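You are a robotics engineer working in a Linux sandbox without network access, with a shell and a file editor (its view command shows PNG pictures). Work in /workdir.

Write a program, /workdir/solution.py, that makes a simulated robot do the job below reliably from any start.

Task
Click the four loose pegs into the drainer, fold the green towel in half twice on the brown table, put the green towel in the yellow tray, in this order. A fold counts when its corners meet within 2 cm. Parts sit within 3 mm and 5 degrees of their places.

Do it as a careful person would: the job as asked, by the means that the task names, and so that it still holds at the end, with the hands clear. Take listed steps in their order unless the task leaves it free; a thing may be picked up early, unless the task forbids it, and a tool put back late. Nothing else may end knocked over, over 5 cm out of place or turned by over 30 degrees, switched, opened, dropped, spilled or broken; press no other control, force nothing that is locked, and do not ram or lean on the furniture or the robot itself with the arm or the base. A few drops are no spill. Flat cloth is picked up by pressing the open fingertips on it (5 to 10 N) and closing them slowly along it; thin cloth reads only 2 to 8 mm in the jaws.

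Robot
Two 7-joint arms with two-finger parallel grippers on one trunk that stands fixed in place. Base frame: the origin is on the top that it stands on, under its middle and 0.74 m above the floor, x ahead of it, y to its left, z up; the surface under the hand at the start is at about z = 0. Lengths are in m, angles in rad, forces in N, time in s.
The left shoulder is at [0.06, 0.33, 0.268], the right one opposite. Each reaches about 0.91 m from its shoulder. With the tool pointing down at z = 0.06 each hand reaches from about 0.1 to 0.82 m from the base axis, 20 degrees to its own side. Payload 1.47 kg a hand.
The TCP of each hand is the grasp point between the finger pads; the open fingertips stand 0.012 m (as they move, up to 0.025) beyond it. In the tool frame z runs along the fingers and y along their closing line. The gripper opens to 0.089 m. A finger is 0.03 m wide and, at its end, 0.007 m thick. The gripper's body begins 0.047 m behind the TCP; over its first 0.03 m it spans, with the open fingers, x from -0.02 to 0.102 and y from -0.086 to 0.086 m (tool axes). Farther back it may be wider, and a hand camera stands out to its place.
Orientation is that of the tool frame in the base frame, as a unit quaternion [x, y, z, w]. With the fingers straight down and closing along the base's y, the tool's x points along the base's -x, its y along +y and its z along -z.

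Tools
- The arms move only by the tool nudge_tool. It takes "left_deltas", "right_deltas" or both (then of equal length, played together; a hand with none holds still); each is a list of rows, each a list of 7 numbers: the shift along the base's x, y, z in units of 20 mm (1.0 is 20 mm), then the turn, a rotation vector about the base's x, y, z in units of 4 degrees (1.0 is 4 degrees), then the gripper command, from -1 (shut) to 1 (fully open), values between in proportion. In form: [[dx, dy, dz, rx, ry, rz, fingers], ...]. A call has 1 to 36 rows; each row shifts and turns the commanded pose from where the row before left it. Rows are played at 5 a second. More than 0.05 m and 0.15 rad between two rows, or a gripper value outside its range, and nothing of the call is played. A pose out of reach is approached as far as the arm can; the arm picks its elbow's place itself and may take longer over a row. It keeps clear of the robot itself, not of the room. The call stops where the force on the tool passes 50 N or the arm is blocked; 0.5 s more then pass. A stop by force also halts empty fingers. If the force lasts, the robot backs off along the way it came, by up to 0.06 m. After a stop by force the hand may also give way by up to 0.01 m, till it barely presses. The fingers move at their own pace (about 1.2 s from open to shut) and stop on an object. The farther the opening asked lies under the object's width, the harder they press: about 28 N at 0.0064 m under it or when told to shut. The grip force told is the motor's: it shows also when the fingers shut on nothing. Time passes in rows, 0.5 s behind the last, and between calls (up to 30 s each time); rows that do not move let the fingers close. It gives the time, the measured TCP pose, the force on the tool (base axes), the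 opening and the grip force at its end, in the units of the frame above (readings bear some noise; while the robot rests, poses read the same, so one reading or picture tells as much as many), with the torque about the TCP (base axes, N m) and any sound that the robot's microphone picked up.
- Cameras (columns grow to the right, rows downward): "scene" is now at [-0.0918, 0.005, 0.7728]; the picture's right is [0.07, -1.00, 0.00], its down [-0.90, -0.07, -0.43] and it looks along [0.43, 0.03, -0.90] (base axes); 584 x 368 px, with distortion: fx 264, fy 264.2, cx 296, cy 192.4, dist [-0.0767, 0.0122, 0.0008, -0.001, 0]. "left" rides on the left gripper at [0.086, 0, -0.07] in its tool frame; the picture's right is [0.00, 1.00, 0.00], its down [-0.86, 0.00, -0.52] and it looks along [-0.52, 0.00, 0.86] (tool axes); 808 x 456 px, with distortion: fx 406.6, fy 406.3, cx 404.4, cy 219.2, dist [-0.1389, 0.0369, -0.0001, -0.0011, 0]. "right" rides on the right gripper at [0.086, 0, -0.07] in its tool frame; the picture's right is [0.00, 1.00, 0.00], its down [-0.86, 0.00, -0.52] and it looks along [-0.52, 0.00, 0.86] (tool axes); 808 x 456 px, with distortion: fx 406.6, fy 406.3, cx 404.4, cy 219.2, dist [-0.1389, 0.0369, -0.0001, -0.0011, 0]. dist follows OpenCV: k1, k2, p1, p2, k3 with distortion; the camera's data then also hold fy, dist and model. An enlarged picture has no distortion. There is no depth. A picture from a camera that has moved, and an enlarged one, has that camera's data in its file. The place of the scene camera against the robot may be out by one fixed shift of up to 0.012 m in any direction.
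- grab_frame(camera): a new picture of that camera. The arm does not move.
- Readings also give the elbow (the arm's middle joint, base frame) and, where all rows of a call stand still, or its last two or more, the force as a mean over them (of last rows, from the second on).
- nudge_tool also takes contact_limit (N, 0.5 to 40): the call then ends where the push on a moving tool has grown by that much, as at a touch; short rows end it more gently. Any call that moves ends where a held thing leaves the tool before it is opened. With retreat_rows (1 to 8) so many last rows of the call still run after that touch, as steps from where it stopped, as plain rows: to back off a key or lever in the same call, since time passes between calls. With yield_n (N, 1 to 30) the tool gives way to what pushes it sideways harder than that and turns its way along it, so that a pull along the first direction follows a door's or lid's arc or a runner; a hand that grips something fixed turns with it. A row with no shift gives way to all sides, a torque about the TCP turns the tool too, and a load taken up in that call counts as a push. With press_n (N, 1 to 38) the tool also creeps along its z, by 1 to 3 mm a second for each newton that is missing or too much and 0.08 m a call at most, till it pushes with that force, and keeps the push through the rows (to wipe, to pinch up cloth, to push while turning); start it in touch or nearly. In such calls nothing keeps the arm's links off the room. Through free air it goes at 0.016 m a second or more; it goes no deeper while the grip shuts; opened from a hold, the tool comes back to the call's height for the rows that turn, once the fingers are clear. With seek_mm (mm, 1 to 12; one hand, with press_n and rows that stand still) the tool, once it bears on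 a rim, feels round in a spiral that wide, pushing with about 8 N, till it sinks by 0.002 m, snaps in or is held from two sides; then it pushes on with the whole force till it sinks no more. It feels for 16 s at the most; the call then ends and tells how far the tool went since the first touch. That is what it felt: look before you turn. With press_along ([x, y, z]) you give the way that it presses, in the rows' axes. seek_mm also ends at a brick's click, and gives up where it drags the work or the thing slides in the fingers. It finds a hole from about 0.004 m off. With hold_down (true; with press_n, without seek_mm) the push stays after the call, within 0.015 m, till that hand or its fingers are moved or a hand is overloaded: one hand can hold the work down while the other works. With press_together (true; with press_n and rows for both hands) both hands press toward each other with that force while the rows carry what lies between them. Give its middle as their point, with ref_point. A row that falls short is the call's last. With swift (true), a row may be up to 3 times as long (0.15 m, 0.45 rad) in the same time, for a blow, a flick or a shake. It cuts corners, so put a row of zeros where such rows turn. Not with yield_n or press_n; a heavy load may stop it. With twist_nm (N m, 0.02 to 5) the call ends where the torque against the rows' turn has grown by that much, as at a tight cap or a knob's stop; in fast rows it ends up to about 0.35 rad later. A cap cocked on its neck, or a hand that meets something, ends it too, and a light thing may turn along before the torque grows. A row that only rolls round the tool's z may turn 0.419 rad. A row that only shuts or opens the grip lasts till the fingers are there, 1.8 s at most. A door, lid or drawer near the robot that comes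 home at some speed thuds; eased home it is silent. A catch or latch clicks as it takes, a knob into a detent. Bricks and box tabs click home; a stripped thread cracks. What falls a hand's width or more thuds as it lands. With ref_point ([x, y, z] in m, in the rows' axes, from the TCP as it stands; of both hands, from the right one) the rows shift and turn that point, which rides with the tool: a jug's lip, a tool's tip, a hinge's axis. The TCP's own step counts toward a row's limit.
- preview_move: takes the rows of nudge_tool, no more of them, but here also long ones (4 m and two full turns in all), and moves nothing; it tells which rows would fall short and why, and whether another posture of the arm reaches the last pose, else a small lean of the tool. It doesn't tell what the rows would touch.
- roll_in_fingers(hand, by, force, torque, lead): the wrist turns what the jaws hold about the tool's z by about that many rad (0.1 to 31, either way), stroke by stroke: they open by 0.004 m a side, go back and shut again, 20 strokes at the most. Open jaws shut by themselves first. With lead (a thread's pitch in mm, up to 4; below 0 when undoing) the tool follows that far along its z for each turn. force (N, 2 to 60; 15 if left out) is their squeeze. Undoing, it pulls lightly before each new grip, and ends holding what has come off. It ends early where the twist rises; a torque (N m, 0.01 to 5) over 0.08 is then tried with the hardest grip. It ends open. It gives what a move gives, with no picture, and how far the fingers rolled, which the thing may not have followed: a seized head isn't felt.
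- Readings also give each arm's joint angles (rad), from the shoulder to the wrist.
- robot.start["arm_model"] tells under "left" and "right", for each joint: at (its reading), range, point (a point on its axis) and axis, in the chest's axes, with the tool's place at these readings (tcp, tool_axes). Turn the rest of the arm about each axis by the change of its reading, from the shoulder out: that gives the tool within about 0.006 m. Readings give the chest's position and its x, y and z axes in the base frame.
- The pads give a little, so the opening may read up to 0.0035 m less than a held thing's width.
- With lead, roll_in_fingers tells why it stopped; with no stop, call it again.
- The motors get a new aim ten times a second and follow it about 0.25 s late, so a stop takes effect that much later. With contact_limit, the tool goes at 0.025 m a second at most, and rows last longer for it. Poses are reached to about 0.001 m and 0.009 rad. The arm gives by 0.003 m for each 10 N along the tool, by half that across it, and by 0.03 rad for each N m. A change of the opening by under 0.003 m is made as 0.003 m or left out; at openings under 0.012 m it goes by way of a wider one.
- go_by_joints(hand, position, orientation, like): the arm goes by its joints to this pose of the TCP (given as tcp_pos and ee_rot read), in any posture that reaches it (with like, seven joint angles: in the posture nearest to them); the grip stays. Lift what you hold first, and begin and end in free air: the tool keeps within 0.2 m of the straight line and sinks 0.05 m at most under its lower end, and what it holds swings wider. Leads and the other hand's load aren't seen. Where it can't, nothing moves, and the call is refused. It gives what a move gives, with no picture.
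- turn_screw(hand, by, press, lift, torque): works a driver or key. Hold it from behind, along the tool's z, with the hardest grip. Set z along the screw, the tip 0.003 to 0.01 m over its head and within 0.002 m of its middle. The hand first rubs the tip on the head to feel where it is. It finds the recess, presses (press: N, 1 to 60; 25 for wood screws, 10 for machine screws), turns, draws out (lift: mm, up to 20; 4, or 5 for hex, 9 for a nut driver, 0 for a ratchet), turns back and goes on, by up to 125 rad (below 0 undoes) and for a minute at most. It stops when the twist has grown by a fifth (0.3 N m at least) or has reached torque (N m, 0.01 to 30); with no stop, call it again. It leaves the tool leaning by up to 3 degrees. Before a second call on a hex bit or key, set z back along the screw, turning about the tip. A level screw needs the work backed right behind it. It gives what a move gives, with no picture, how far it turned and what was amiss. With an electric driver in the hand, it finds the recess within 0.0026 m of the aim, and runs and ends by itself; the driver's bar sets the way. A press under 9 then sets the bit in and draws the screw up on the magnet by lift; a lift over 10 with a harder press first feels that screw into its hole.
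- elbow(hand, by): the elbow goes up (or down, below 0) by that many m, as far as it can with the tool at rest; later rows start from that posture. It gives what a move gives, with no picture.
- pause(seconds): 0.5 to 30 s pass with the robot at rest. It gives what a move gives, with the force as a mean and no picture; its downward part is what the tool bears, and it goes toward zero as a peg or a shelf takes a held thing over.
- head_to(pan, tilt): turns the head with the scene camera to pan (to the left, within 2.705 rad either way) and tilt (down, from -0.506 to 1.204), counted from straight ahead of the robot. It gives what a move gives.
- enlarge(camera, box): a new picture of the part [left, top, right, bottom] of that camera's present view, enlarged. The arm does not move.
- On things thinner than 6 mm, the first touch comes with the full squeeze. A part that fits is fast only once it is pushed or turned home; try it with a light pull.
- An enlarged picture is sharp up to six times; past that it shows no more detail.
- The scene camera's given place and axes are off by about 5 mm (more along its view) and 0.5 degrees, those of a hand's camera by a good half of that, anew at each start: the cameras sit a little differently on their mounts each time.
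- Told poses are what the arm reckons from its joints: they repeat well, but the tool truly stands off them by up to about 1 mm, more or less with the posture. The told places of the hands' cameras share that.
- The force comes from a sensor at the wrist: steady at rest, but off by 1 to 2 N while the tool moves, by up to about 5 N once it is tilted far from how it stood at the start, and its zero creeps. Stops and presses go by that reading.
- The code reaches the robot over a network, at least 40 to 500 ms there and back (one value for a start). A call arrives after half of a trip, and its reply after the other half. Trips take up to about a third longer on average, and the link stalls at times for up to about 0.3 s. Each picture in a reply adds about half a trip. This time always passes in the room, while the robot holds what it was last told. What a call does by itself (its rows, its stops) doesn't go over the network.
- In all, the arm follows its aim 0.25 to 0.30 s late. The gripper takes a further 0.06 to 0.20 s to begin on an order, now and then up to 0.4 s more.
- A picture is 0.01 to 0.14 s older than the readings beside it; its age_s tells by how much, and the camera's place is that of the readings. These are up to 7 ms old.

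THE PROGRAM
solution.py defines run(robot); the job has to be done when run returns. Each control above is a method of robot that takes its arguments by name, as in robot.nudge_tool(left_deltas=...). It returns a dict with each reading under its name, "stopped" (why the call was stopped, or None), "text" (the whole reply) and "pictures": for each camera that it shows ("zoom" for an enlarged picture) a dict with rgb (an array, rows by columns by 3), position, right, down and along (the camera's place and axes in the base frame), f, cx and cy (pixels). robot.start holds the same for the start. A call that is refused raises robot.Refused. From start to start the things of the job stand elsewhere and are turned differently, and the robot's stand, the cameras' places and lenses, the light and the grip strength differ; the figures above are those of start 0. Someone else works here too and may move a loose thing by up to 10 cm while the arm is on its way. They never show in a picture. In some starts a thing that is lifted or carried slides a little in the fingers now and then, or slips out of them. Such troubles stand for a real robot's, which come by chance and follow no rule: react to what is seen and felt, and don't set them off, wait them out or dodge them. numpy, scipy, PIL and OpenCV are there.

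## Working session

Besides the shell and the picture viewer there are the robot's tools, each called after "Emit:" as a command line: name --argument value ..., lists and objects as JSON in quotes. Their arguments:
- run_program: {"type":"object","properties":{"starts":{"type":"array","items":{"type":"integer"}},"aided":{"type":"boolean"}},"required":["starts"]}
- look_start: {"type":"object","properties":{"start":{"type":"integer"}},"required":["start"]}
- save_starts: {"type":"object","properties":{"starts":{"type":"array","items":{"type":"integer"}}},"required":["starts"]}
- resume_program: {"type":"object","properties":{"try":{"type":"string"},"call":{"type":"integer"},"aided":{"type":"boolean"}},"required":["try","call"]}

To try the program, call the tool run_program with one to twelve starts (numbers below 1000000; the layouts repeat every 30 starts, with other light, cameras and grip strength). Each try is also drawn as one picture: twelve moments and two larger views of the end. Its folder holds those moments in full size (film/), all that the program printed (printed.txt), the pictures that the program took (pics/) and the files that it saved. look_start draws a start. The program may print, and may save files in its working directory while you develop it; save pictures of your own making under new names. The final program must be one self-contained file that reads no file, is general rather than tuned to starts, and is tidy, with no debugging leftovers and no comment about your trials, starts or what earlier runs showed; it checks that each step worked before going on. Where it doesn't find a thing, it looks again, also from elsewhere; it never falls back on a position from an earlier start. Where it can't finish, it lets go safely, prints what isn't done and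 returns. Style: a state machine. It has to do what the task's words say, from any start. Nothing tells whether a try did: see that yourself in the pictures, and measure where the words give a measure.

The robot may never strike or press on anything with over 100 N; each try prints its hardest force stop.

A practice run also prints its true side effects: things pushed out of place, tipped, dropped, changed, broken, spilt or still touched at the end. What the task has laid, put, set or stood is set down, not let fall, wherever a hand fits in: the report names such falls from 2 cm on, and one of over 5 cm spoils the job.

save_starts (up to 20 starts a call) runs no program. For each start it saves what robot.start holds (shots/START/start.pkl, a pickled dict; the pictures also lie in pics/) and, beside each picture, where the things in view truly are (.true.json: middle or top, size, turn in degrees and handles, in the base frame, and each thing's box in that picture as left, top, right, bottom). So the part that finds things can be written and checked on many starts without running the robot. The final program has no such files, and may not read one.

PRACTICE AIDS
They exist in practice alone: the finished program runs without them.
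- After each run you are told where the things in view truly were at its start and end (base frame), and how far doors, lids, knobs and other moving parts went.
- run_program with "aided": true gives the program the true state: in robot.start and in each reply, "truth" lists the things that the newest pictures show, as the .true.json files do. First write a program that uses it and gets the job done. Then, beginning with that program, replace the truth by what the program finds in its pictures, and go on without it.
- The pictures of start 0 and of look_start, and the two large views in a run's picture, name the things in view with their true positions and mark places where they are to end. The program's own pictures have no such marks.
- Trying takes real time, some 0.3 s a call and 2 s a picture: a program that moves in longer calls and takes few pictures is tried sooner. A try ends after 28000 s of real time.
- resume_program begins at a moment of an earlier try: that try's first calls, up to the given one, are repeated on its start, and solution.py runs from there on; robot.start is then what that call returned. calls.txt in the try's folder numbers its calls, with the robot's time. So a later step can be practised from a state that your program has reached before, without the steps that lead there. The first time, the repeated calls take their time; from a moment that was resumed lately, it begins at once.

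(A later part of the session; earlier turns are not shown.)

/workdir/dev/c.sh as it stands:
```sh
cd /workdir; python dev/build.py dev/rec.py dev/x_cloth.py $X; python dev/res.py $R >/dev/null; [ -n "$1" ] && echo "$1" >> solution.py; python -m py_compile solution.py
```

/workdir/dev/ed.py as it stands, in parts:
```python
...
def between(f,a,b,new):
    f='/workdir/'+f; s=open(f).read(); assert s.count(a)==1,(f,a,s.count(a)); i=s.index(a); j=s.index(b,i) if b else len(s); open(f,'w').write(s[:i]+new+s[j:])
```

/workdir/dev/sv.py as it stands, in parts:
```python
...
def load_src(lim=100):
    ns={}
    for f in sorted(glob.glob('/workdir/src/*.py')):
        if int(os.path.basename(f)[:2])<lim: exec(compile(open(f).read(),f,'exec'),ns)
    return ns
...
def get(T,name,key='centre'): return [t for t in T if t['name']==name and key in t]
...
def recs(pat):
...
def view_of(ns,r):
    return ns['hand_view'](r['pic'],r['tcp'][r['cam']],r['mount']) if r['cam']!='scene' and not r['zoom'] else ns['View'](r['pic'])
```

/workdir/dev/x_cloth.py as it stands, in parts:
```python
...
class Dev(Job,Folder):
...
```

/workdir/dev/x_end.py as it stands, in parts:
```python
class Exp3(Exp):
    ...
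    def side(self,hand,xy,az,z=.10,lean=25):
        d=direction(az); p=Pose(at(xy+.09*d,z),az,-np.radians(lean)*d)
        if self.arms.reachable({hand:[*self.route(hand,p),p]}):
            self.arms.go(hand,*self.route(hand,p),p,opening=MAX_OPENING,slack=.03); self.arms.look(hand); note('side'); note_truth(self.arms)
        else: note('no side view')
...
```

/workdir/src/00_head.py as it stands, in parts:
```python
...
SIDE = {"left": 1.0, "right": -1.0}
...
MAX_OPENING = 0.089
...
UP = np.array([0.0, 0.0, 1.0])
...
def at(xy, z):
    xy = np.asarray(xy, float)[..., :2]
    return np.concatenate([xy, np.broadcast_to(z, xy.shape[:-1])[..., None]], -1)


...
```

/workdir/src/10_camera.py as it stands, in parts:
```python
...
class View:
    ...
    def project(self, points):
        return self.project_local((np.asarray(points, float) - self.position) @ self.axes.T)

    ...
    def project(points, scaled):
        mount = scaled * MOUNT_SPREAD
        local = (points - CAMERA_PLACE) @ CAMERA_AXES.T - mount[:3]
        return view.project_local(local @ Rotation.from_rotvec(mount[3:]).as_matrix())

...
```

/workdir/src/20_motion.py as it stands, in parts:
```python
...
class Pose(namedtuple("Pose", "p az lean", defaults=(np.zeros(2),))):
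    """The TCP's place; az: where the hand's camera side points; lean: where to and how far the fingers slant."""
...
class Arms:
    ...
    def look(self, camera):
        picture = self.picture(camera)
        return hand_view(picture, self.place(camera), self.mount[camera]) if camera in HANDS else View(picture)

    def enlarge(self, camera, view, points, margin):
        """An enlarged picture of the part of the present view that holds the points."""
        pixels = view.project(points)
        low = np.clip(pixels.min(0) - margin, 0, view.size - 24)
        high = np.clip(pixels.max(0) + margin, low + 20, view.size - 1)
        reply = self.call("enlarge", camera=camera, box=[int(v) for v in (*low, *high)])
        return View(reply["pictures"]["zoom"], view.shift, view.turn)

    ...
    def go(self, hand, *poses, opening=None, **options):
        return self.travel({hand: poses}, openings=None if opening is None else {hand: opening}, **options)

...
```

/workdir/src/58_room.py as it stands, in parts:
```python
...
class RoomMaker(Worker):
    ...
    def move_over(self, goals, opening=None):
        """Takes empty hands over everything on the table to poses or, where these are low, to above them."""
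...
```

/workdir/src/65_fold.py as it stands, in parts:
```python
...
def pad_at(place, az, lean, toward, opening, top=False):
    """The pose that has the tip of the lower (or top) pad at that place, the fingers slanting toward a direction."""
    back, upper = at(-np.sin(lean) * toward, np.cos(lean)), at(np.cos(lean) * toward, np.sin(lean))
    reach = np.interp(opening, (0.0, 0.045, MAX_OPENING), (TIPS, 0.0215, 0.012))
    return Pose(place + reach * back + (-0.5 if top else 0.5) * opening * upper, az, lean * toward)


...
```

```bash
cd /workdir; cat src/55_pegs.py src/58_room.py src/90_run.py; cat dev/x_c.py dev/res.py dev/tr.py dev/vw.py dev/sq.py
```

```text
# ---------------------------------------------------------------- the job: the pegs
PEG_GRIP = 0.092            # TCP above the collar's underside: the top is held, the hand clears other pegs
CARRY_Z, PEG_OPENING = 0.26, 0.03
PEG_LEANS, PEG_TURNS = np.radians([-15, -7, 0]), np.radians([0, 25, -25, 50, -50, 75, -75, 100, -100])


class PegWorker(Worker):
    """The states that take the pegs from the block and click them into the drainer."""

    def __init__(self, robot):
        super().__init__(robot)
        self.free_sockets = None
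        self.hand, self.lean, self.turn = None, PEG_LEANS[0], 0.0

    def over(self, xy, z, outward=0.0):
        """The peg hand above a place; with no turn its camera is on the far side from the arm's base."""
        az = radial(self.hand, xy) + self.turn
        return Pose(at(xy + outward * direction(az), z), az, self.lean * direction(az))

    def choose_attitude(self, way, leans=None, turns=PEG_TURNS):
        """Sets the first lean and turn with which the hand can go the way."""
        for self.turn, self.lean in itertools.product(turns, [self.lean] if leans is None else leans):
            poses = way()
            if self.arms.reachable({self.hand: swing(self.hand, self.arms.pose(self.hand), poses[0]) + poses[1:]}):
                return poses
        raise Setback("the hand cannot get there")

    def view_from_above(self, xy, z, outward, leans=None, **options):
        self.arms.swing_to(self.hand, *self.choose_attitude(lambda: [self.over(xy, z, outward)], leans), **options)

    def survey(self):
        views = self.survey_things()
        block, pegs, quality = max((find_block(view, self.table, self.drainer) for view in views),
                                   key=lambda found: found[2])
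        if quality < 0.25 or not pegs:
            raise Setback("no peg was found")
        self.block = block
        self.hand = min(HANDS, key=lambda hand: max(distance(BASE[hand], box.centre) for box in (block, self.drainer)))
        return self.fetch_peg if self.free_sockets is not None else self.count_sockets

    def count_sockets(self):
        views = []
        for outward in (0.10, 0.05):
            self.view_from_above(self.drainer.centre, CARRY_Z, outward, PEG_LEANS, opening=MAX_OPENING)
            views.append(self.calibrated_look(self.hand))
        self.follow_drainer(views)
        freeness = [socket_freeness(views, middle) for middle in self.drainer.place(SOCKETS)]
        note("freeness", np.round(freeness, 2))
        self.free_sockets = [k for k, value in enumerate(freeness) if value > 0.5]
        return self.fetch_peg

    def follow_drainer(self, views):
        """Finds the drainer afresh in close pictures; it may have been moved."""
        drainer, score = fit_drainer(views, self.drainer)
        note("drainer", score, drainer.centre - self.drainer.centre)
        if score < 0.2:
            drainer = find_drainer(views, self.table) or find_drainer([self.arms.look("scene")], self.table)
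        if drainer is None:
            raise Setback("the drainer was not found")
        self.note_drainer(drainer)

    def fetch_peg(self):
        arms, hand = self.arms, self.hand
        if not self.free_sockets:
            return self.pegs_done
        self.view_from_above(self.block.centre, 0.21, 0.04, PEG_LEANS, opening=MAX_OPENING)
        block, pegs, quality = find_block(arms.look(hand), self.table, self.drainer)
        note("block", quality, len(pegs))
        if quality < 0.25 or not pegs:
            raise Setback("the block is no longer where it was")
        self.block, peg = block, pegs[0]
        nearest = min(distance(socket, BASE[hand]) for socket in self.drainer.place(SOCKETS[self.free_sockets]))
        arms.asked[hand] = PEG_OPENING
        self.choose_attitude(lambda: [self.over(peg, z) for z in (0.165, BLOCK_TOP + PEG_GRIP - 0.012, CARRY_Z)],
                             PEG_LEANS[:1] if nearest < 0.19 else PEG_LEANS)
        arms.go(hand, self.over(peg, 0.165), step=0.02)
        peg, score = fit_peg([arms.look(hand)], peg, BLOCK_TOP)
        note("peg", peg, score, np.degrees(self.lean))
        if score < 0.25:
            return self.again(self.fetch_peg, "the peg is no longer where it was")
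        if arms.go(hand, self.over(peg, 0.15), self.over(peg, BLOCK_TOP + PEG_GRIP), contact_limit=6):
            raise Setback("the fingers met something above the peg")
        arms.grip({hand: 0.0})
        if not self.holds_peg():
            raise Setback("the fingers missed the peg")
        arms.go(hand, self.over(peg, 0.14), step=0.012)
        arms.go(hand, self.over(peg, CARRY_Z), step=0.03)
        return self.seat_peg

    def holds_peg(self):
        return 0.008 < self.arms.opening(self.hand) < 0.016

    def seat_peg(self):
        arms, hand = self.arms, self.hand
        self.view_from_above(self.drainer.centre, CARRY_Z, 0.07, step=0.035)
        self.follow_drainer([arms.look(hand)])
        socket = self.drainer.place(SOCKETS[self.free_sockets[0]])
        others = np.delete(self.drainer.place(SOCKETS), self.free_sockets, 0) - socket
        sights = direction(radial(hand, socket) + PEG_TURNS)
        hidden = np.any((sights @ others.T > 0) & (sights @ others.T < 0.085) & (np.abs(across(sights) @ others.T) < 0.02), 1)
        way = self.choose_attitude(lambda: [self.over(socket, z) for z in (CARRY_Z, 0.165, 0.112)],
                                   turns=PEG_TURNS[~hidden])
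        arms.go(hand, *way[:2], step=0.03)
        if not self.holds_peg():
            raise Setback("the peg slipped out")
        view = arms.look(hand)
        socket, score = fit_socket(view, socket)
        tcp = arms.place(hand)
        (hang,), _ = climb(lambda hangs: peg_match(view, tcp - hangs * UP), (PEG_GRIP + 0.01,), (0.001,), 3, 15)
        seated = SOCKET_RIM + hang
        note("socket", socket, score, "held", hang, np.degrees(self.turn))
        if score < 0.25:
            arms.go(hand, self.over(tcp[:2], CARRY_Z))
            return self.again(self.seat_peg, "the socket is no longer where it was")
        arms.go(hand, self.over(socket, 0.16), self.over(socket, seated), contact_limit=4)
        arms.heard = ""
        arms.press(hand, 8, 5)
        note("first", arms.place(hand) - at(socket, seated), arms.heard)
        if arms.place(hand)[2] > seated + 0.01:
            arms.press(hand, 10, 4, seek_mm=6)
            socket = arms.place(hand)[:2]
            note("seek", arms.place(hand) - at(socket, seated), arms.heard, arms.reading["text"][:200])
        shifted = np.zeros(2)
        for force in (17, 24, 30):
            if "snap" in arms.heard:
                break
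            drift = socket - arms.place(hand)[:2]
            arms.press(hand, force, 7, drift)
            shifted += drift
            note("press", force, arms.place(hand) - at(socket, seated), arms.heard)
        clicked = "snap" in arms.heard
        arms.press(hand, 1.5, 5, -shifted)
        note("relief", arms.place(hand) - at(socket, seated), arms.force(hand))
        if not clicked:
            raise Setback("the peg did not click")
        self.free_sockets.pop(0)
        arms.grip({hand: PEG_OPENING})
        arms.go(hand, arms.shifted(hand, 0.09 * UP), step=0.03)
        return self.fetch_peg
# ---------------------------------------------------------------- the job: room for the towel
CLEAR_Z = 0.24                      # from this height on a hand may move freely over the drainer's pegs
PATCH = np.array([0.28, 0.45])      # the free table that the towel needs
TRAY_ASIDE = 0.36                   # from the patch's middle to the tray's, which then lies lengthwise beside it
RIM_GRIP_Z, RIM_OPENING = 0.036, 0.026
MAST = Box(np.zeros(2), 0.0, np.array([0.15, 0.08]))


def spread_over(box):
    return box.place(box.size * np.array(list(itertools.product(np.linspace(-0.5, 0.5, 13), repeat=2))))


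def tray_way(start, goal):
    """The tray's places from start to goal; it turns while it is farthest from the arms' bases."""
    bend = (goal.centre[0], start.centre[1]) if goal.centre[0] > start.centre[0] else (start.centre[0], goal.centre[1])
    stops = np.array([(*start.centre, start.yaw), (*bend, min(start, goal, key=lambda box: box.centre[0]).yaw),
                      (*goal.centre, goal.yaw)])
    places = np.array([np.interp(np.linspace(0, 2, 13), range(3), part) for part in stops.T]).T
    return [Box(place[:2], place[2], TRAY_SIZE) for place in places]


def turned_like(box, other):
    """The same rectangle, its yaw counted within a quarter turn of another's."""
    return box._replace(yaw=other.yaw + wrap(2 * (box.yaw - other.yaw)) / 2)


class RoomMaker(Worker):
    """Chooses a free patch of table for the towel; slides the tray next to it and, later, back."""

    def __init__(self, robot):
        super().__init__(robot)
        self.far = self.mid = self.tray_home = self.tray_aside = None

    def spot(self, ahead, left, z):
        """A place counted from the middle of the patch's far edge."""
        return np.array([self.far + ahead, self.mid + left, z])

    def move_over(self, goals, opening=None):
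        """Takes empty hands over everything on the table to poses or, where these are low, to above them."""
        arms = self.arms
        goals = {hand: easy(hand, at(goal.p, max(goal.p[2], CLEAR_Z)), goal.az) for hand, goal in goals.items()}
        lifts = {hand: [easy(hand, at(arms.place(hand), CLEAR_Z), arms.pose(hand).az)]
                 for hand in goals if arms.place(hand)[2] < CLEAR_Z - 0.01}
        if lifts:
            arms.raise_elbows()
            arms.travel(lifts, slack=0.02)
        for hand, goal in goals.items():
            if distance(arms.place(hand), goal.p) > 0.01 or abs(wrap(arms.pose(hand).az - goal.az)) > 0.05:
                arms.take_posture(hand, goal)
            if opening is not None and arms.asked[hand] != opening:
                arms.grip({hand: opening})

    def park(self, *hands):
        """Takes empty hands up and out of the head's view of the patch."""
        self.move_over({hand: Pose(np.array([0.36, SIDE[hand] * max(SIDE[hand] * self.mid + 0.38, 0.22), 0.26]), 0.0)
                        for hand in hands})

    @property
    def tray_hand(self):
        return "left" if self.tray.centre[1] > self.drainer.centre[1] else "right"

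    def has_room(self, points):
        """Whether parts of a low hand may be there: clear of the drainer's pegs and of walls behind the table."""
        return (self.drainer._replace(size=RACK_SIZE).outside(points).min() > 0 and points[:, 0].max() < 0.59
                and np.abs(points[:, 1] - self.table.centre[1]).max() < TABLE_SIZE[1] / 2 + 0.05)

    def choose_patch(self):
        side, front = SIDE[self.tray_hand], self.table.centre[0] + TABLE_SIZE[0] / 2
        self.far = min(front - 0.025, 0.46)
        fixed = np.concatenate([spread_over(box) for box in (self.drainer, self.block)])
        plans = []
        for mid in np.arange(-0.33, 0.335, 0.005):
            patch = Box(np.array([self.far - 0.11, mid]), 0.0, PATCH)
            tray = turned_like(Box(np.array([self.far - 0.092, mid + side * TRAY_ASIDE]), np.pi / 2, TRAY_SIZE), self.tray)
            if (side * (mid - self.drainer.centre[1]) > 0 and patch.outside(fixed).min() > 0
                    and self.table.outside(spread_over(tray)).max() < 0.005):
                elbow_room = min(patch.outside(spread_over(self.drainer)).min(), 0.02)
                plans.append((abs(mid) + 0.3 * distance(tray.centre, self.tray.centre) - 3 * elbow_room, mid, tray))
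        if not plans:
            raise Setback("there is no room for the towel")
        _, self.mid, self.tray_aside = min(plans, key=lambda plan: plan[0])
        note("plan", self.far, self.mid, "tray", tuple(self.tray), "->", self.tray_aside.centre)

    def look_at_tray(self):
        """Finds the tray afresh with the hand's camera; gives the view."""
        hand = self.tray_hand
        for outward in (0.08, 0.14):
            place = self.tray.centre + outward * direction(radial(hand, self.tray.centre))
            place[1] = np.clip(place[1], *(self.table.centre[1] + np.array([-0.55, 0.55])))
            self.move_over({hand: easy(hand, at(place, 0.33))}, MAX_OPENING)
            view = self.arms.look(hand)
            tray = find_tray([view], self.table)
            if tray:
                self.tray = turned_like(tray, self.tray)
                return view
        raise Setback("the tray is no longer where it was")

    def rim_grip(self, way, towel):
        """The hand's poses along the tray's way, holding the rim where the towel is not in the way."""
        hand, grips = self.tray_hand, []
        for axis, sign, share, turn in itertools.product((0, 1), (-1, 1), (-0.25, 0.0, 0.25), (-1, 1)):
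            poses = [Pose(at(tray.place((TRAY_SIZE - 0.004) * np.roll((sign / 2, share), axis)), RIM_GRIP_Z),
                          tray.yaw + (axis + turn) * np.pi / 2) for tray in way]
            reaches = [distance(pose.p[:2], BASE[hand]) for pose in poses]
            twist = max(abs(wrap(pose.az - radial(hand, pose.p))) for pose in poses)
            ends = [Box(pose.p[:2], pose.az, None).place([(0.105, 0.0), (0.0, 0.07), (0.0, -0.07)]) for pose in poses]
            if 0.225 < min(reaches) and max(reaches) < 0.66 and twist < 2.4 and self.has_room(np.concatenate(ends)):
                xy = poses[0].p[:2]
                free = np.linalg.norm(towel.outline - xy, axis=1).min() * (-1 if towel.covers(xy) else 1)
                grips.append((min(free, 0.04) - 0.01 * abs(share) - 0.002 * twist, poses))
        if not grips:
            raise Setback("the tray's rim cannot be reached")
        return max(grips, key=lambda grip: grip[0])[1]

    def slide_tray(self, goal):
        """Takes the tray by its rim and slides it to the goal, unless it stands there."""
        arms, hand = self.arms, self.tray_hand
        for _ in range(3):
            view = self.look_at_tray()
            self.tray_home = self.tray_home or self.tray
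            note("tray now", self.tray.centre - goal.centre, self.tray.yaw - goal.yaw)
            if distance(self.tray.centre, goal.centre) < 0.012 and abs(self.tray.yaw - goal.yaw) < 0.06:
                return
            towel = Cloth(view, self.tray.centre - 0.24, self.tray.centre + 0.24, 0.002, z=0.012)
            first, *way = self.rim_grip(tray_way(self.tray, goal), towel)
            self.move_over({hand: first})
            arms.go(hand, raised(hand, first, 0.13), first._replace(p=at(first.p, 0.06)), opening=RIM_OPENING)
            if not arms.go(hand, first, contact_limit=5):
                arms.grip({hand: 0.0})
                note("rim", first.p, first.az, arms.opening(hand), arms.force(hand))
                if 0.0005 < arms.opening(hand) < 0.008:
                    arms.go(hand, *(pose._replace(p=pose.p + 0.001 * UP) for pose in way), step=0.012)
                    self.tray = goal
                arms.grip({hand: RIM_OPENING})
            arms.go(hand, arms.shifted(hand, 0.1 * UP), step=0.03)
        raise Setback("the tray did not follow")

    def make_room(self):
        self.choose_patch()
        self.park(OTHER[self.tray_hand])
        self.slide_tray(self.tray_aside)
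        return self.size_up
# ---------------------------------------------------------------- the state machine
class Job(PegWorker):
    setbacks = 0

    def again(self, state, why):
        note("AGAIN", why)
        self.setbacks += 1
        return state if self.setbacks < 4 else None

    def pegs_done(self):
        print("pegs done")
        return None

    def work(self, state):
        while state:
            note("state", state.__name__)
            try:
                state = state()
            except Setback as setback:
                print("setback:", setback)
                note("SETBACK", setback)
                self.setbacks += 1
                if self.arms.opening(self.hand or "left") > 0.005 and self.arms.asked[self.hand or "left"] == 0 or self.setbacks > 1:
                    return
                self.arms.go(self.hand, self.arms.pose(self.hand)._replace(p=at(self.arms.place(self.hand), CARRY_Z)))
                state = self.survey


def run(robot):
    job = Job(robot)
    job.work(job.begin)
def side_view(self, y):
    arms, hand = self.arms, self.tray_hand
    p = Pose(np.array([0.47, y, 0.045]), 0.0, np.radians([-25, 0]))
    self.move_over({hand: p}, MAX_OPENING)
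    arms.go(hand, p._replace(p=p.p + 0.06 * UP), p, step=0.03, slack=0.02)
    v = arms.look(hand)
    arms.enlarge(hand, v, np.array([(0.405, y - 0.05, -0.005), (0.405, y + 0.07, 0.06)]), 4)
    arms.go(hand, p._replace(p=p.p + 0.1 * UP), step=0.03, slack=0.02)
def carry(self):
    side_view(self, -0.31)
Dev.carry = carry
# res.py RUN_startS:STATE[:k] ... : appends the job's states to solution.py (picked by the robot's time); prints the calls to resume from
import sys,pickle,base64,re
R={}
for a in sys.argv[1:]:
    run,state,*k=a.split(':'); S=[]
    with open(f'/workdir/runs/{run}/states.pkl','rb') as f:
        while True:
            try: S.append(pickle.load(f))
            except EOFError: break
    s=[s for s in S if s['state']==state][int(k[0]) if k else -1]
    t=[int(m[1]) for l in open(f'/workdir/runs/{run}/log.txt') for m in [re.match(rf'c{s["call"]} t(\d+) ',l)] if m][-1]
    R[t]=base64.b64encode(pickle.dumps(s)); print(run,'call',s['call'],'t',t)
open('/workdir/solution.py','a').write(f'\nRESUME={R!r}\n')
# tr.py RUN : compact log; true corners as offsets (mm) when they are gathered
import re,glob,sys,numpy as np,itertools
def spread(C): return max(np.linalg.norm(a-b) for a,b in itertools.combinations(C,2))
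a=lambda v:'('+' '.join(f'{x:.0f}' for x in v)+')'
for f in sorted(glob.glob(f'/workdir/runs/{sys.argv[1]}*/log.txt')):
    print(f.split('/')[-2]); on=len(sys.argv)<3
    for l in open(f):
        p=l.split()
        if len(p)>4 and p[3]=='state' and len(sys.argv)>2: on=p[4] in sys.argv[2:]
        if not on: continue
        if len(p)>4 and p[3]=='TRUTH':
            C=np.array(eval(p[4]))*1000
            if spread(C)<90: print(' ',p[2],'  T4',*(a(c-[*C[:,:2].mean(0),0]) for c in C),f'3D {spread(C):.0f} xy {spread(C[:,:2]):.0f} top {float(p[8])*1000:.0f} at',a(C.mean(0)[:2]))
            elif np.linalg.norm(C[0]-C[1])<90: print(' ',p[2],'  T2 0-1',a(C[0]-C[1]),'3-2',a(C[3]-C[2]),'z',a(C[:,2]),'at',a(C[0,:2]),a(C[3,:2]))
            else: print(' ',p[2],'  T',*(a(c) for c in C))
        else: print(' ',(l.strip() if len(p)>3 and p[3]=='state' else ' '.join(p[2:]))[:170])
# vw.py cols width run:n,n,n run:n ...  -> view/a.png  (true corners marked when known)
from sv import *; from mont import *
ns=load_src(); ims=[];lab=[]; w=int(sys.argv[2])
for a in sys.argv[3:]:
    run,ns_=a.split(':'); R=recs(run); idx=[]
    for n in ns_.split(','): idx+=list(range(int(n.split('-')[0]),int(n.split('-')[-1])+1))
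    for n in idx:
        if n in R:
            im=R[n]['pic']['rgb'][:,:,::-1].copy(); k=w/im.shape[1]; im=cv2.resize(im,(w,int(k*im.shape[0])),interpolation=cv2.INTER_AREA)
            for t in R[n].get('truth') or []:
                if 'own_corners' in t:
                    for i,p in enumerate(view_of(ns,R[n]).project(np.array(t['own_corners']))*k):
                        if abs(p).max()<3000: p=tuple(int(v) for v in p); cv2.circle(im,p,3,(0,0,255),-1); cv2.putText(im,str(i),(p[0]+4,p[1]),0,.45,(255,255,255),1)
            ims.append(im); lab.append(f"{run.split('start')[-1]}:{n} {R[n]['cam']}")
cv2.imwrite('/workdir/view/a.png',mont(ims,int(sys.argv[1]),lab))
# sq.py RUN: one line of states per try
import re,glob,sys
for f in sorted(glob.glob(f'/workdir/runs/{sys.argv[1]}*/log.txt')):
    out=[]; on=False
    for l in open(f):
        p=l.split()
        if len(p)<5: continue
        if p[3]=='state':
            on|=p[4] in('make_room','size_up','take_corner')
            if on: out.append(dict(make_room='room',size_up='SZ',take_corner='C',take_tail='T',open_up='O',take_ear='E').get(p[4],p[4])+(f'[{p[2]}]' if len(sys.argv)>2 else ''))
        elif p[3]=='SETBACK': out.append('!'+'_'.join(p[4:9])+'!')
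        elif on and p[3]=='nipped': out.append('w'+'/'.join(f'{float(x)*1000:.1f}' for x in re.search(r' w \((.*?)\)',l)[1].split()))
        elif on and p[3]=='corner': out.append('h' if 'True)' in l else 'n' if 'False)' in l else 'none')
        elif on and p[3]=='stretch': out.append(f's{float(p[4])*1000:.0f}')
        elif 'Traceback' in l: out.append('CRASH')
    print(f.split('/')[-2][9:],' '.join(out))
```

```bash
cd /workdir; python dev/tr.py 059; python dev/tr.py 060; python dev/tr.py 056; cat dev/sv.py; python - <<'E'
import json,glob
f=sorted(glob.glob('/workdir/shots/0/pics/*.true.json'))[-1]
for t in json.load(open(f)) if isinstance(json.load(open(f)),list) else json.load(open(f)).get('things',[]):
    if 'towel' in str(t): print(t)
E
```

```text
059_start202
  c194 t333 v1 state carry 2
060_start202
  c194 t333 v1 state carry 2
  v2   T4 (-4 -1 8) (2 0 6) (3 1 2) (-2 -1 1) 3D 9 xy 7 top 41 at (403 -173)
  v2 box ([0.3232,-0.2237] 1.571 [0.1005,0.1395])
  v3 end right [0.3445,-0.3357]
  v3 overhang 0.0125
  v4 fold held 0.0044
  v5   T4 (-4 -0 8) (2 -0 6) (3 2 2) (-2 -0 1) 3D 9 xy 7 top 38 at (403 -174)
  v6   T4 (2 -18 10) (3 -12 8) (-1 16 6) (-3 14 5) 3D 33 xy 33 top 25 at (425 -356)
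  v7   T4 (2 -17 10) (2 -13 8) (-1 16 6) (-4 14 5) 3D 33 xy 33 top 19 at (426 -356)
  v8   T4 (2 -17 10) (2 -13 8) (-1 16 6) (-4 14 5) 3D 33 xy 33 top 19 at (426 -356)
  c217 t363 v8 state <lambda> 105
056_start202
  c163 t285 v1 state fold_twice 9
  v2   T2 0-1 (-7 -1 -2) 3-2 (-5 -2 0) z (27 29 1 1) at (403 -335) (407 25)
  v2 box ([0.3348,-0.1238] 1.56 [0.2988,0.1328])
  v3 end right [0.3581,-0.3343]
  v3 overhang 0.011
  v4 end held 0.0025
  v5   T2 0-1 (-7 -2 1) 3-2 (-5 -2 0) z (34 33 1 1) at (403 -327) (407 25)
  v6 end left [0.3509,-0.1635]
  v6 excess 0.007739
  v6   T2 0-1 (-8 -1 2) 3-2 (-5 -1 0) z (111 109 1 1) at (401 -496) (401 -165)
  v7 end left [0.3509,-0.1724]
  v7 excess -0.001192
  v7   T2 0-1 (-8 -2 2) 3-2 (-5 -1 0) z (113 111 1 1) at (401 -501) (401 -174)
  v9   T4 (-5 -4 32) (3 -5 27) (3 5 1) (-1 4 1) 3D 33 xy 12 top 41 at (402 -178)
  v10   T4 (-4 -1 8) (2 0 6) (3 1 2) (-2 -1 1) 3D 9 xy 7 top 41 at (403 -173)
  c192 t331 v10 state carry 144
  v11   T4 (-4 -1 8) (2 0 6) (3 1 2) (-2 -1 1) 3D 9 xy 7 top 41 at (403 -173)
  v11 box ([0.3232,-0.2237] 1.571 [0.1005,0.1395])
  v12 end right [0.3455,-0.3357]
  v12 overhang 0.0125
  v13 end held 0.0076
  v14   T4 (-4 -0 8) (2 -0 6) (4 2 2) (-1 -1 1) 3D 10 xy 8 top 45 at (402 -174)
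  v15   T4 (-6 -9 11) (-1 -9 9) (5 11 6) (2 8 5) 3D 23 xy 23 top 34 at (430 -371)
  v16   T4 (-6 -10 11) (-1 -9 9) (5 10 6) (2 8 5) 3D 23 xy 23 top 22 at (430 -370)
  v17   T4 (-6 -10 11) (-1 -9 9) (5 10 6) (2 8 5) 3D 23 xy 23 top 22 at (430 -370)
  c214 t364 v17 state tidy_up 221
  v19 tray now [0.078,-0.059] 1.117
  v19 rim [0.4657,-0.5165,0.036] 1.566 0.0029 [-0.2,-0.7,0.3]
  v20 tray now [-0.001,0.002] 0
  v21   T4 (-11 0 11) (-8 -2 9) (12 0 6) (8 2 5) 3D 24 xy 23 top 22 at (390 -412)
  v22   T4 (-11 0 11) (-8 -2 9) (12 0 6) (8 2 5) 3D 24 xy 23 top 22 at (390 -412)
import pickle,glob,json,sys,os
sys.path.insert(0,'/workdir/dev')
def load_src(lim=100):
    ns={}
    for f in sorted(glob.glob('/workdir/src/*.py')):
        if int(os.path.basename(f)[:2])<lim: exec(compile(open(f).read(),f,'exec'),ns)
    return ns
def surveys(pat='014'):
    out={}
    for d in glob.glob(f'/workdir/runs/{pat}_start*'):
        if os.path.exists(d+'/survey.pkl'): out[int(d.split('start')[-1])]=pickle.load(open(d+'/survey.pkl','rb'))
    return dict(sorted(out.items()))
def views(ns,sv):
    import numpy as np
    V={}
    for h in ns['HANDS']:
        m=ns['find_mount'](ns['View'](sv[h+'_open']))
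        if m is None: print('no mount',h); m=np.zeros(6)
        for k in ('_open','_shut'): V[h+k]=ns['hand_view'](sv[h+k],np.array(sv['reading'][h+'_tcp_pos']),m)
    V['scene']=ns['View'](sv['scene']); return V
def truth(s,extra=()):
    out=[]
    for f in glob.glob(f'/workdir/shots/{s}/pics/*.true.json'):
        d=json.load(open(f)); out+=d if isinstance(d,list) else d.get('things',[])
    out+=list(extra); u={}
    for t in out: u[t['name']+str(t.get('centre'))]=t
    return list(u.values())
def get(T,name,key='centre'): return [t for t in T if t['name']==name and key in t]
def rundir(pat):
    return sorted(glob.glob('/workdir/runs/'+pat+('' if 'start' in pat else '*')))[-1]
def recs(pat):
    import cv2
    out={}
    with open(rundir(pat)+'/views.pkl','rb') as f:
        while True:
            try: r=pickle.load(f)
            except EOFError: break
            r['pic']['rgb']=cv2.imdecode(r['pic']['rgb'],1); out[r['n']]=r
    return out
def view_of(ns,r):
    return ns['hand_view'](r['pic'],r['tcp'][r['cam']],r['mount']) if r['cam']!='scene' and not r['zoom'] else ns['View'](r['pic'])
{'name': 'green towel', 'centre': [0.278, -0.026, 0.02], 'corners': [[0.379, -0.001, 0.015], [0.343, 0.051, 0.001], [0.146, -0.044, 0.001], [0.165, -0.091, 0.006]], 'top_z': 0.06, 'own_corners': [[0.373, -0.005, 0.001], [0.283, 0.02, 0.001], [0.146, -0.044, 0.001], [0.229, -0.017, 0.025]], 'lies_open': 0.19, 'box': [293, 163, 335, 233]}
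```

```bash
cd /workdir/dev; python - <<'E'
from sv import *; import cv2, numpy as np
ns=load_src(); R=recs('059_start202'); print({n:(r['cam'],r['zoom'],r['pic']['rgb'].shape) for n,r in R.items()})
r=R[max(R)]; v=view_of(ns,r)
# resample on the plane x=.403
ys=np.arange(-.36,-.22,.0001); zs=np.arange(.06,-.01,-.0001)
Pn=np.stack([np.full((len(zs),len(ys)),.403),*np.meshgrid(ys,zs)],-1)
px=v.project(Pn).astype(np.float32); im=cv2.remap(r['pic']['rgb'][:,:,::-1].copy(),px[...,0],px[...,1],cv2.INTER_CUBIC)
for k in range(0,1400,100): cv2.line(im,(k,690),(k,700),(0,0,255),1)
cv2.imwrite('/workdir/view/a.png',im)
E
```

```text
{1: ('scene', False, (368, 584, 3)), 2: ('right', False, (456, 808, 3)), 3: ('right', True, (455, 808, 3))}
```

View /workdir/view/a.png

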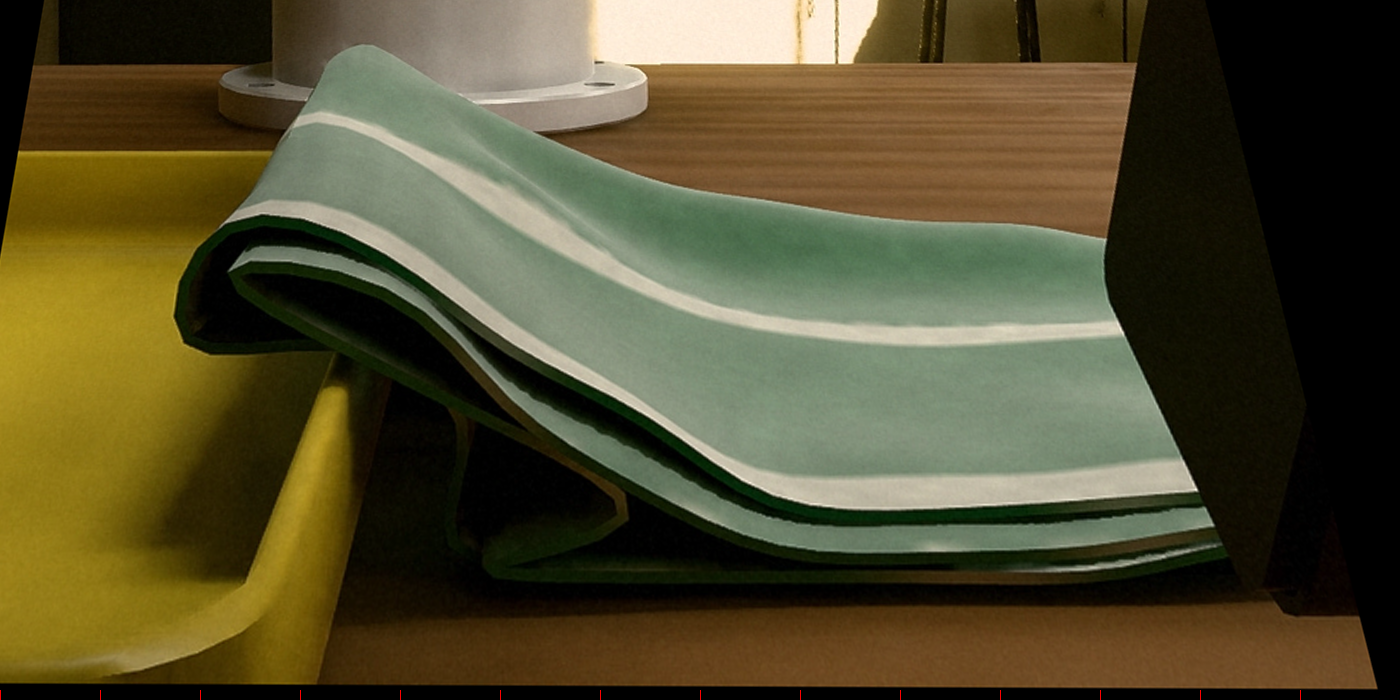

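```bash
cd /workdir; for r in 033 034 035 036 037; do python dev/tr.py $r | grep -E "^0|T2|T4|  T " | cut -c1-120 | uniq -f2 | head -24; done
```

```text
033_start145
  v2   T2 0-1 (-5 -3 -2) 3-2 (-5 -4 -1) z (1 3 2 1) at (413 -187) (415 187)
  v4   T4 (-10 -6 30) (0 -8 62) (10 21 62) (-1 -6 62) 3D 46 xy 34 top 246 at (403 -147)
  v6   T4 (-10 -28 1) (-0 3 1) (10 16 1) (-0 10 2) 3D 48 xy 48 top 32 at (406 -49)
  v8   T4 (-8 -4 61) (-3 -6 93) (10 14 88) (1 -6 93) 3D 37 xy 25 top 275 at (400 -2)
  v9   T4 (30 -7 5) (0 3 5) (-19 8 5) (-11 -3 6) 3D 51 xy 51 top 47 at (409 387)
  v10   T4 (30 -7 5) (-0 3 5) (-18 8 5) (-11 -3 6) 3D 50 xy 50 top 35 at (409 387)
034_start145
  v2   T2 0-1 (-5 -3 -2) 3-2 (-5 -4 -1) z (1 3 2 1) at (413 -187) (415 187)
  v4   T2 0-1 (-4 -6 -2) 3-2 (-4 -3 -1) z (1 3 2 1) at (405 -182) (408 166)
  v5   T4 (-6 -1 44) (-2 -10 60) (8 21 75) (0 -9 75) 3D 40 xy 33 top 246 at (396 -140)
  v6   T4 (-3 -22 1) (1 -9 4) (6 22 1) (-3 10 1) 3D 45 xy 45 top 22 at (400 -39)
035_start145
  v2   T2 0-1 (-5 -3 -2) 3-2 (-5 -4 -1) z (1 3 2 1) at (413 -187) (415 187)
  v4   T2 0-1 (-3 -6 -2) 3-2 (-4 -4 -1) z (1 3 2 1) at (402 -177) (404 164)
  v5   T2 0-1 (-3 -7 -2) 3-2 (-4 -3 -1) z (1 3 2 1) at (402 -177) (404 164)
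  v6   T2 0-1 (-4 -7 -2) 3-2 (-4 -3 -1) z (1 3 2 1) at (402 -178) (404 164)
  v7   T2 0-1 (-4 -7 -2) 3-2 (-5 -1 -2) z (1 3 3 1) at (402 -178) (411 155)
  v8   T4 (-4 -4 28) (-21 -7 51) (24 21 71) (2 -10 63) 3D 57 xy 53 top 239 at (396 -145)
  v9   T4 (-2 -27 1) (-18 -9 3) (25 27 1) (-4 8 1) 3D 60 xy 60 top 29 at (395 -50)
  v10   T4 (-13 -31 1) (0 16 4) (21 18 1) (-8 -2 1) 3D 60 xy 60 top 40 at (400 -34)
036_start145
  v3   T2 0-1 (-6 -6 -1) 3-2 (-7 -2 -2) z (1 2 3 1) at (418 -182) (425 177)
  v4   T2 0-1 (-12 -17 0) 3-2 (-18 10 0) z (1 1 1 1) at (419 -182) (426 177)
  v5   T2 0-1 (-12 -17 -1) 3-2 (-18 10 -1) z (1 2 2 1) at (418 -186) (425 178)
  v7   T2 0-1 (-11 -18 0) 3-2 (-18 10 0) z (1 1 1 1) at (427 -182) (431 169)
  v8   T2 0-1 (-10 -20 -2) 3-2 (-18 10 0) z (1 3 1 1) at (431 -174) (433 163)
  v9   T2 0-1 (-10 -20 -3) 3-2 (-17 11 -2) z (1 4 3 1) at (423 -193) (434 164)
  v11   T2 0-1 (-10 -20 -3) 3-2 (-17 12 0) z (1 4 1 1) at (423 -193) (440 155)
  v12   T2 0-1 (-11 -19 -2) 3-2 (-16 18 0) z (1 3 1 1) at (423 -193) (453 135)
  v13   T2 0-1 (-11 -20 -1) 3-2 (-17 13 -2) z (1 2 3 1) at (423 -193) (446 160)
037_start145
  v2   T2 0-1 (-5 -3 -2) 3-2 (-5 -4 -1) z (1 3 2 1) at (413 -187) (415 187)
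  v4   T2 0-1 (-8 -17 -2) 3-2 (-5 -2 -1) z (1 3 2 1) at (418 -167) (423 156)
  v5   T4 (-6 -2 31) (-0 -8 64) (8 16 62) (-1 -6 62) 3D 38 xy 25 top 247 at (399 -142)
  v6   T4 (-8 -26 1) (-1 4 3) (13 18 1) (-3 5 1) 3D 49 xy 49 top 47 at (400 -69)
  v7   T4 (-8 -26 1) (-0 4 3) (12 18 1) (-4 5 1) 3D 49 xy 49 top 38 at (400 -69)
```

```bash
cd /workdir/dev; python - <<'E'
from sv import *; import cv2, numpy as np
ns=load_src(); R=recs('059_start202')
r=R[max(R)]; v=view_of(ns,r); s=.00005
ys=np.arange(-.347,-.262,s); zs=np.arange(.043,-.002,-s)
Pn=np.stack([np.full((len(zs),len(ys)),.403),*np.meshgrid(ys,zs)],-1)
px=v.project(Pn).astype(np.float32); im=cv2.remap(r['pic']['rgb'][:,:,::-1].copy(),px[...,0],px[...,1],cv2.INTER_CUBIC)
im=(255*(im/255.)**.5).astype(np.uint8)
cv2.imwrite('/workdir/view/a.png',im); print(im.shape)
E
```

```text
(900, 1700, 3)
```

View /workdir/view/a.png

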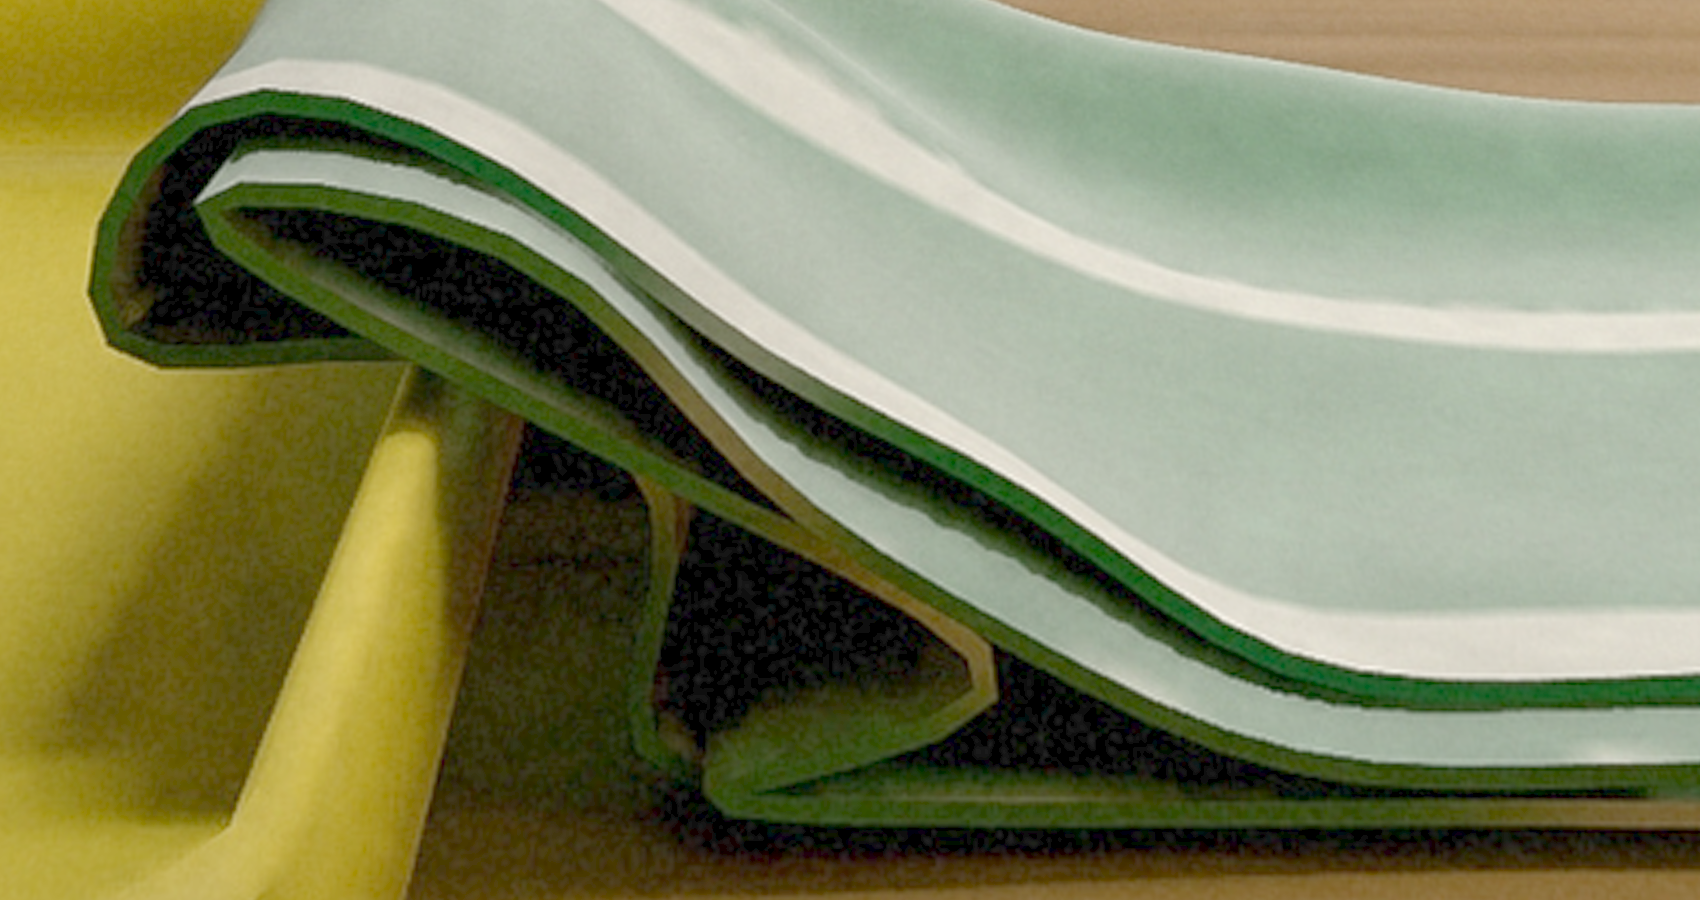

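```bash
cd /workdir
python - <<'E'
import sys; sys.path.insert(0,'dev')
from ed import *
between('src/65_fold.py','        way = [pad_at(at(stop - left * toward, z), az, lean, toward, 0.003) for left, z, lean in','        arms.go(hand, *way, step=0.015)','''        hinge = at(rim - 0.015 * toward, 0.025)
        way = [pad_at(hinge + P['r'] * at(-np.sin(lean) * toward, np.cos(lean)), az, 0.55 * lean, toward, 0.003)
               for lean in np.radians(P['arc'])] + [pad_at(at(stop, 0.024), az, -last, toward, 0.003)]
''')
E
cat dev/ed.py; sed -n '/def fold_twice/,/return self.carry/p' src/65_fold.py
cat > dev/x_c.py <<'E'
def side_view(self, y):
    arms, hand = self.arms, self.tray_hand
    p = Pose(np.array([0.47, y, 0.045]), 0.0, np.radians([-25, 0]))
    self.move_over({hand: p}, MAX_OPENING)
    arms.go(hand, p._replace(p=p.p + 0.06 * UP), p, step=0.03, slack=0.02)
    v = arms.look(hand)
    arms.enlarge(hand, v, np.array([(0.405, y - 0.05, -0.005), (0.405, y + 0.07, 0.06)]), 4)
    arms.go(hand, p._replace(p=p.p + 0.1 * UP), step=0.03, slack=0.02)
_carry=Dev.carry
def carry(self):
    side_view(self, self.tray.centre[1]-SIDE[self.tray_hand]*.137)
    return _carry(self)
Dev.carry = carry
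E
X=dev/x_c.py R="051_start202:fold_twice" sh dev/c.sh "Dev.tidy_up=lambda self: None; P.update(r=.170,arc=(40,20,0,-20))"; python dev/res.py 051_start202:fold_twice; X=dev/x_c.py R="051_start202:fold_twice" sh dev/c.sh "Dev.tidy_up=lambda self: None; P.update(r=.170,arc=(40,20,0,-20))"
```

```text
def sub(f,a,b):
    f='/workdir/'+f; s=open(f).read(); assert s.count(a)==1,(f,a,s.count(a)); open(f,'w').write(s.replace(a,b))
def between(f,a,b,new):
    f='/workdir/'+f; s=open(f).read(); assert s.count(a)==1,(f,a,s.count(a)); i=s.index(a); j=s.index(b,i) if b else len(s); open(f,'w').write(s[:i]+new+s[j:])
    def fold_twice(self):
        """Draws the towel over the rim by half, and turns that half back over on to the other end."""
        arms, hand = self.arms, self.tray_hand
        end, rim, toward = self.find_overhang(END_GRIP, TRAY_RIM + 0.003)
        self.take_end(rim, toward)
        az, depth = heading(SIDE[hand] * across(toward)), distance(end, rim)
        stays = TOWEL[0] / 2 - OVERHANG
        corner = rim + stays * toward + END_GRIP * SIDE[hand] * across(toward)
        pull = P['pull'] - depth
        for _ in range(3):
            arms.go(hand, pad_at(at(rim - 0.9 * pull * toward, 0.026 + 0.42 * pull), az, np.radians(35), toward, 0.003), step=0.012)
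            goal = self.find_end(OTHER[hand], corner, -toward, END_GRIP, 0.003)
            excess = (goal - rim) @ toward - stays
            note("excess", excess); note_truth(arms)
            if excess < 0.004:
                break
            pull += 0.6 * excess
        self.park(OTHER[hand])
        arms.look(hand)
        self.check_holds(hand)
        toward = unit(goal - rim)
        az, last = heading(SIDE[hand] * across(toward)), np.radians(20)
        stop = goal - (depth + P['short']) * toward
        hinge = at(rim - 0.015 * toward, 0.025)
        way = [pad_at(hinge + P['r'] * at(-np.sin(lean) * toward, np.cos(lean)), az, 0.55 * lean, toward, 0.003)
               for lean in np.radians(P['arc'])] + [pad_at(at(stop, 0.024), az, -last, toward, 0.003)]
        arms.go(hand, *way, step=0.015)
        arms.look(hand); note_truth(arms)
        self.check_holds(hand)
        arms.grip({hand: 0.014})
        arms.go(hand, arms.shifted(hand, at(0.03 * toward, 0.0)), arms.shifted(hand, at(0.04 * toward, 0.03)), step=0.008)
        arms.look(hand); note_truth(arms)
        return self.carry
051_start202 call 161 t 284
```

Emit:
resume_program --try "051_start202" --call 161 --aided true

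```text
start 202: the program ran to its end; ended at 368 s after 61 calls; force stops 0; side effects: none; picture: runs/061_start202/film.png
truly, at the start (base frame, m): drainer peg middle [0.021, 0.176, 0.061], turned -109.0 degrees; drainer peg middle [0.068, 0.16, 0.061], turned -109.0 degrees; drainer peg middle [0.004, 0.129, 0.061], turned -109.0 degrees; drainer peg middle [0.051, 0.113, 0.061], turned -109.0 degrees; green towel middle [0.25, -0.082, 0.021], its own corners [[0.157, -0.08, 0.001], [0.245, -0.133, 0.001], [0.377, -0.078, 0.001], [0.288, -0.133, 0.003]], 20% lying open; yellow tray top [0.29, -0.394, 0.004], turned 115.0 degrees; glassware drainer middle [0.225, 0.205, 0.064], turned -90.0 degrees; yellow tray middle [0.29, -0.394, 0.011], turned -65.0 degrees
truly, at the end (base frame, m): drainer peg middle [0.021, 0.176, 0.061], turned -109.0 degrees; drainer peg middle [0.068, 0.16, 0.061], turned -109.0 degrees; drainer peg middle [0.004, 0.129, 0.061], turned -109.0 degrees; drainer peg middle [0.051, 0.113, 0.061], turned -109.0 degrees; green towel middle [0.36, -0.43, 0.008], its own corners [[0.416, -0.347, 0.01], [0.413, -0.334, 0.014], [0.421, -0.337, 0.006], [0.418, -0.338, 0.005]], 26% lying open; brown table top [0.285, -0.08, 0.0], turned 90.0 degrees; yellow tray top [0.369, -0.454, 0.004], turned 180.0 degrees; yellow tray middle [0.369, -0.454, 0.011], turned 0.0 degrees; glassware drainer middle [0.225, 0.205, 0.064], turned -90.0 degrees; peg block middle [0.036, 0.145, 0.01], turned -109.0 degrees
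```

```bash
cd /workdir; python dev/tr.py 061; cat > dev/side.py <<'E'
# side.py RUN.. : the enlarged side views, put on the plane of the towel's near edge
from sv import *; import cv2, numpy as np
ns=load_src(); ims=[]
for a in sys.argv[1:]:
  for n,r in recs(a).items():
    if r['zoom'] and r['cam']!='scene':
        v=view_of(ns,r); y=r['tcp'][r['cam']][1]; s=.00016
        ys=np.arange(y-.05,y+.075,s); zs=np.arange(.05,-.004,-s)
        Pn=np.stack([np.full((len(zs),len(ys)),.405),*np.meshgrid(ys,zs)],-1)
        px=v.project(Pn).astype(np.float32); im=cv2.remap(r['pic']['rgb'][:,:,::-1].copy(),px[...,0],px[...,1],cv2.INTER_CUBIC)
        im=(255*(im/255.)**.6).astype(np.uint8)[:330,:770]; cv2.putText(im,a,(5,20),0,.6,(255,255,255),2); ims.append(im)
ims+=[0*ims[0]]*(len(ims)%2 if len(ims)>1 else 0)
cv2.imwrite('/workdir/view/a.png',np.vstack([np.hstack(ims[k:k+2]) for k in range(0,len(ims),2)]))
E
cd dev; python side.py 061_start202
```

```text
061_start202
  c163 t285 v1 state fold_twice 14
  v2   T2 0-1 (-7 -1 -2) 3-2 (-5 -2 0) z (27 29 1 1) at (403 -335) (407 25)
  v2 box ([0.3348,-0.1238] 1.56 [0.2988,0.1328])
  v3 end right [0.3581,-0.3343]
  v3 overhang 0.011
  v4 end held 0.0029
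  v5   T2 0-1 (-8 -2 0) 3-2 (-5 -2 0) z (33 33 1 1) at (403 -328) (407 25)
  v6 end left [0.3496,-0.1625]
  v6 excess 0.008717
  v6   T2 0-1 (-8 -2 2) 3-2 (-5 -1 0) z (111 109 1 1) at (401 -496) (400 -164)
  v7 end left [0.3498,-0.1745]
  v7 excess -0.00325
  v7   T2 0-1 (-8 -2 2) 3-2 (-5 -1 0) z (112 110 1 1) at (401 -502) (400 -176)
  v9   T4 (-7 -3 26) (1 -2 22) (5 3 2) (0 2 1) 3D 27 xy 13 top 39 at (400 -178)
  v10   T4 (-2 -1 8) (-0 3 8) (4 -1 2) (-1 -2 1) 3D 9 xy 6 top 34 at (401 -174)
  c192 t329 v10 state carry 164
  v13   T4 (-2 -1 8) (-0 3 8) (4 -1 2) (-1 -2 1) 3D 9 xy 6 top 34 at (401 -174)
  v13 box ([0.3217,-0.2237] 1.571 [0.1005,0.1395])
  v14 end right [0.337,-0.3487]
  v14 overhang 0.0255
  v15 fold held 0.0029
  v16   T4 (0 -4 7) (-2 4 8) (2 0 2) (-2 -0 1) 3D 9 xy 9 top 43 at (400 -180)
  v17   T4 (-0 -8 10) (-4 5 14) (4 2 6) (1 1 5) 3D 14 xy 14 top 30 at (417 -339)
  v18   T4 (-1 -8 10) (-4 5 14) (4 2 6) (1 1 5) 3D 14 xy 13 top 23 at (417 -339)
  v19   T4 (-1 -8 10) (-4 5 14) (4 2 6) (1 1 5) 3D 14 xy 13 top 23 at (417 -339)
  c222 t368 v19 state <lambda> 268
```

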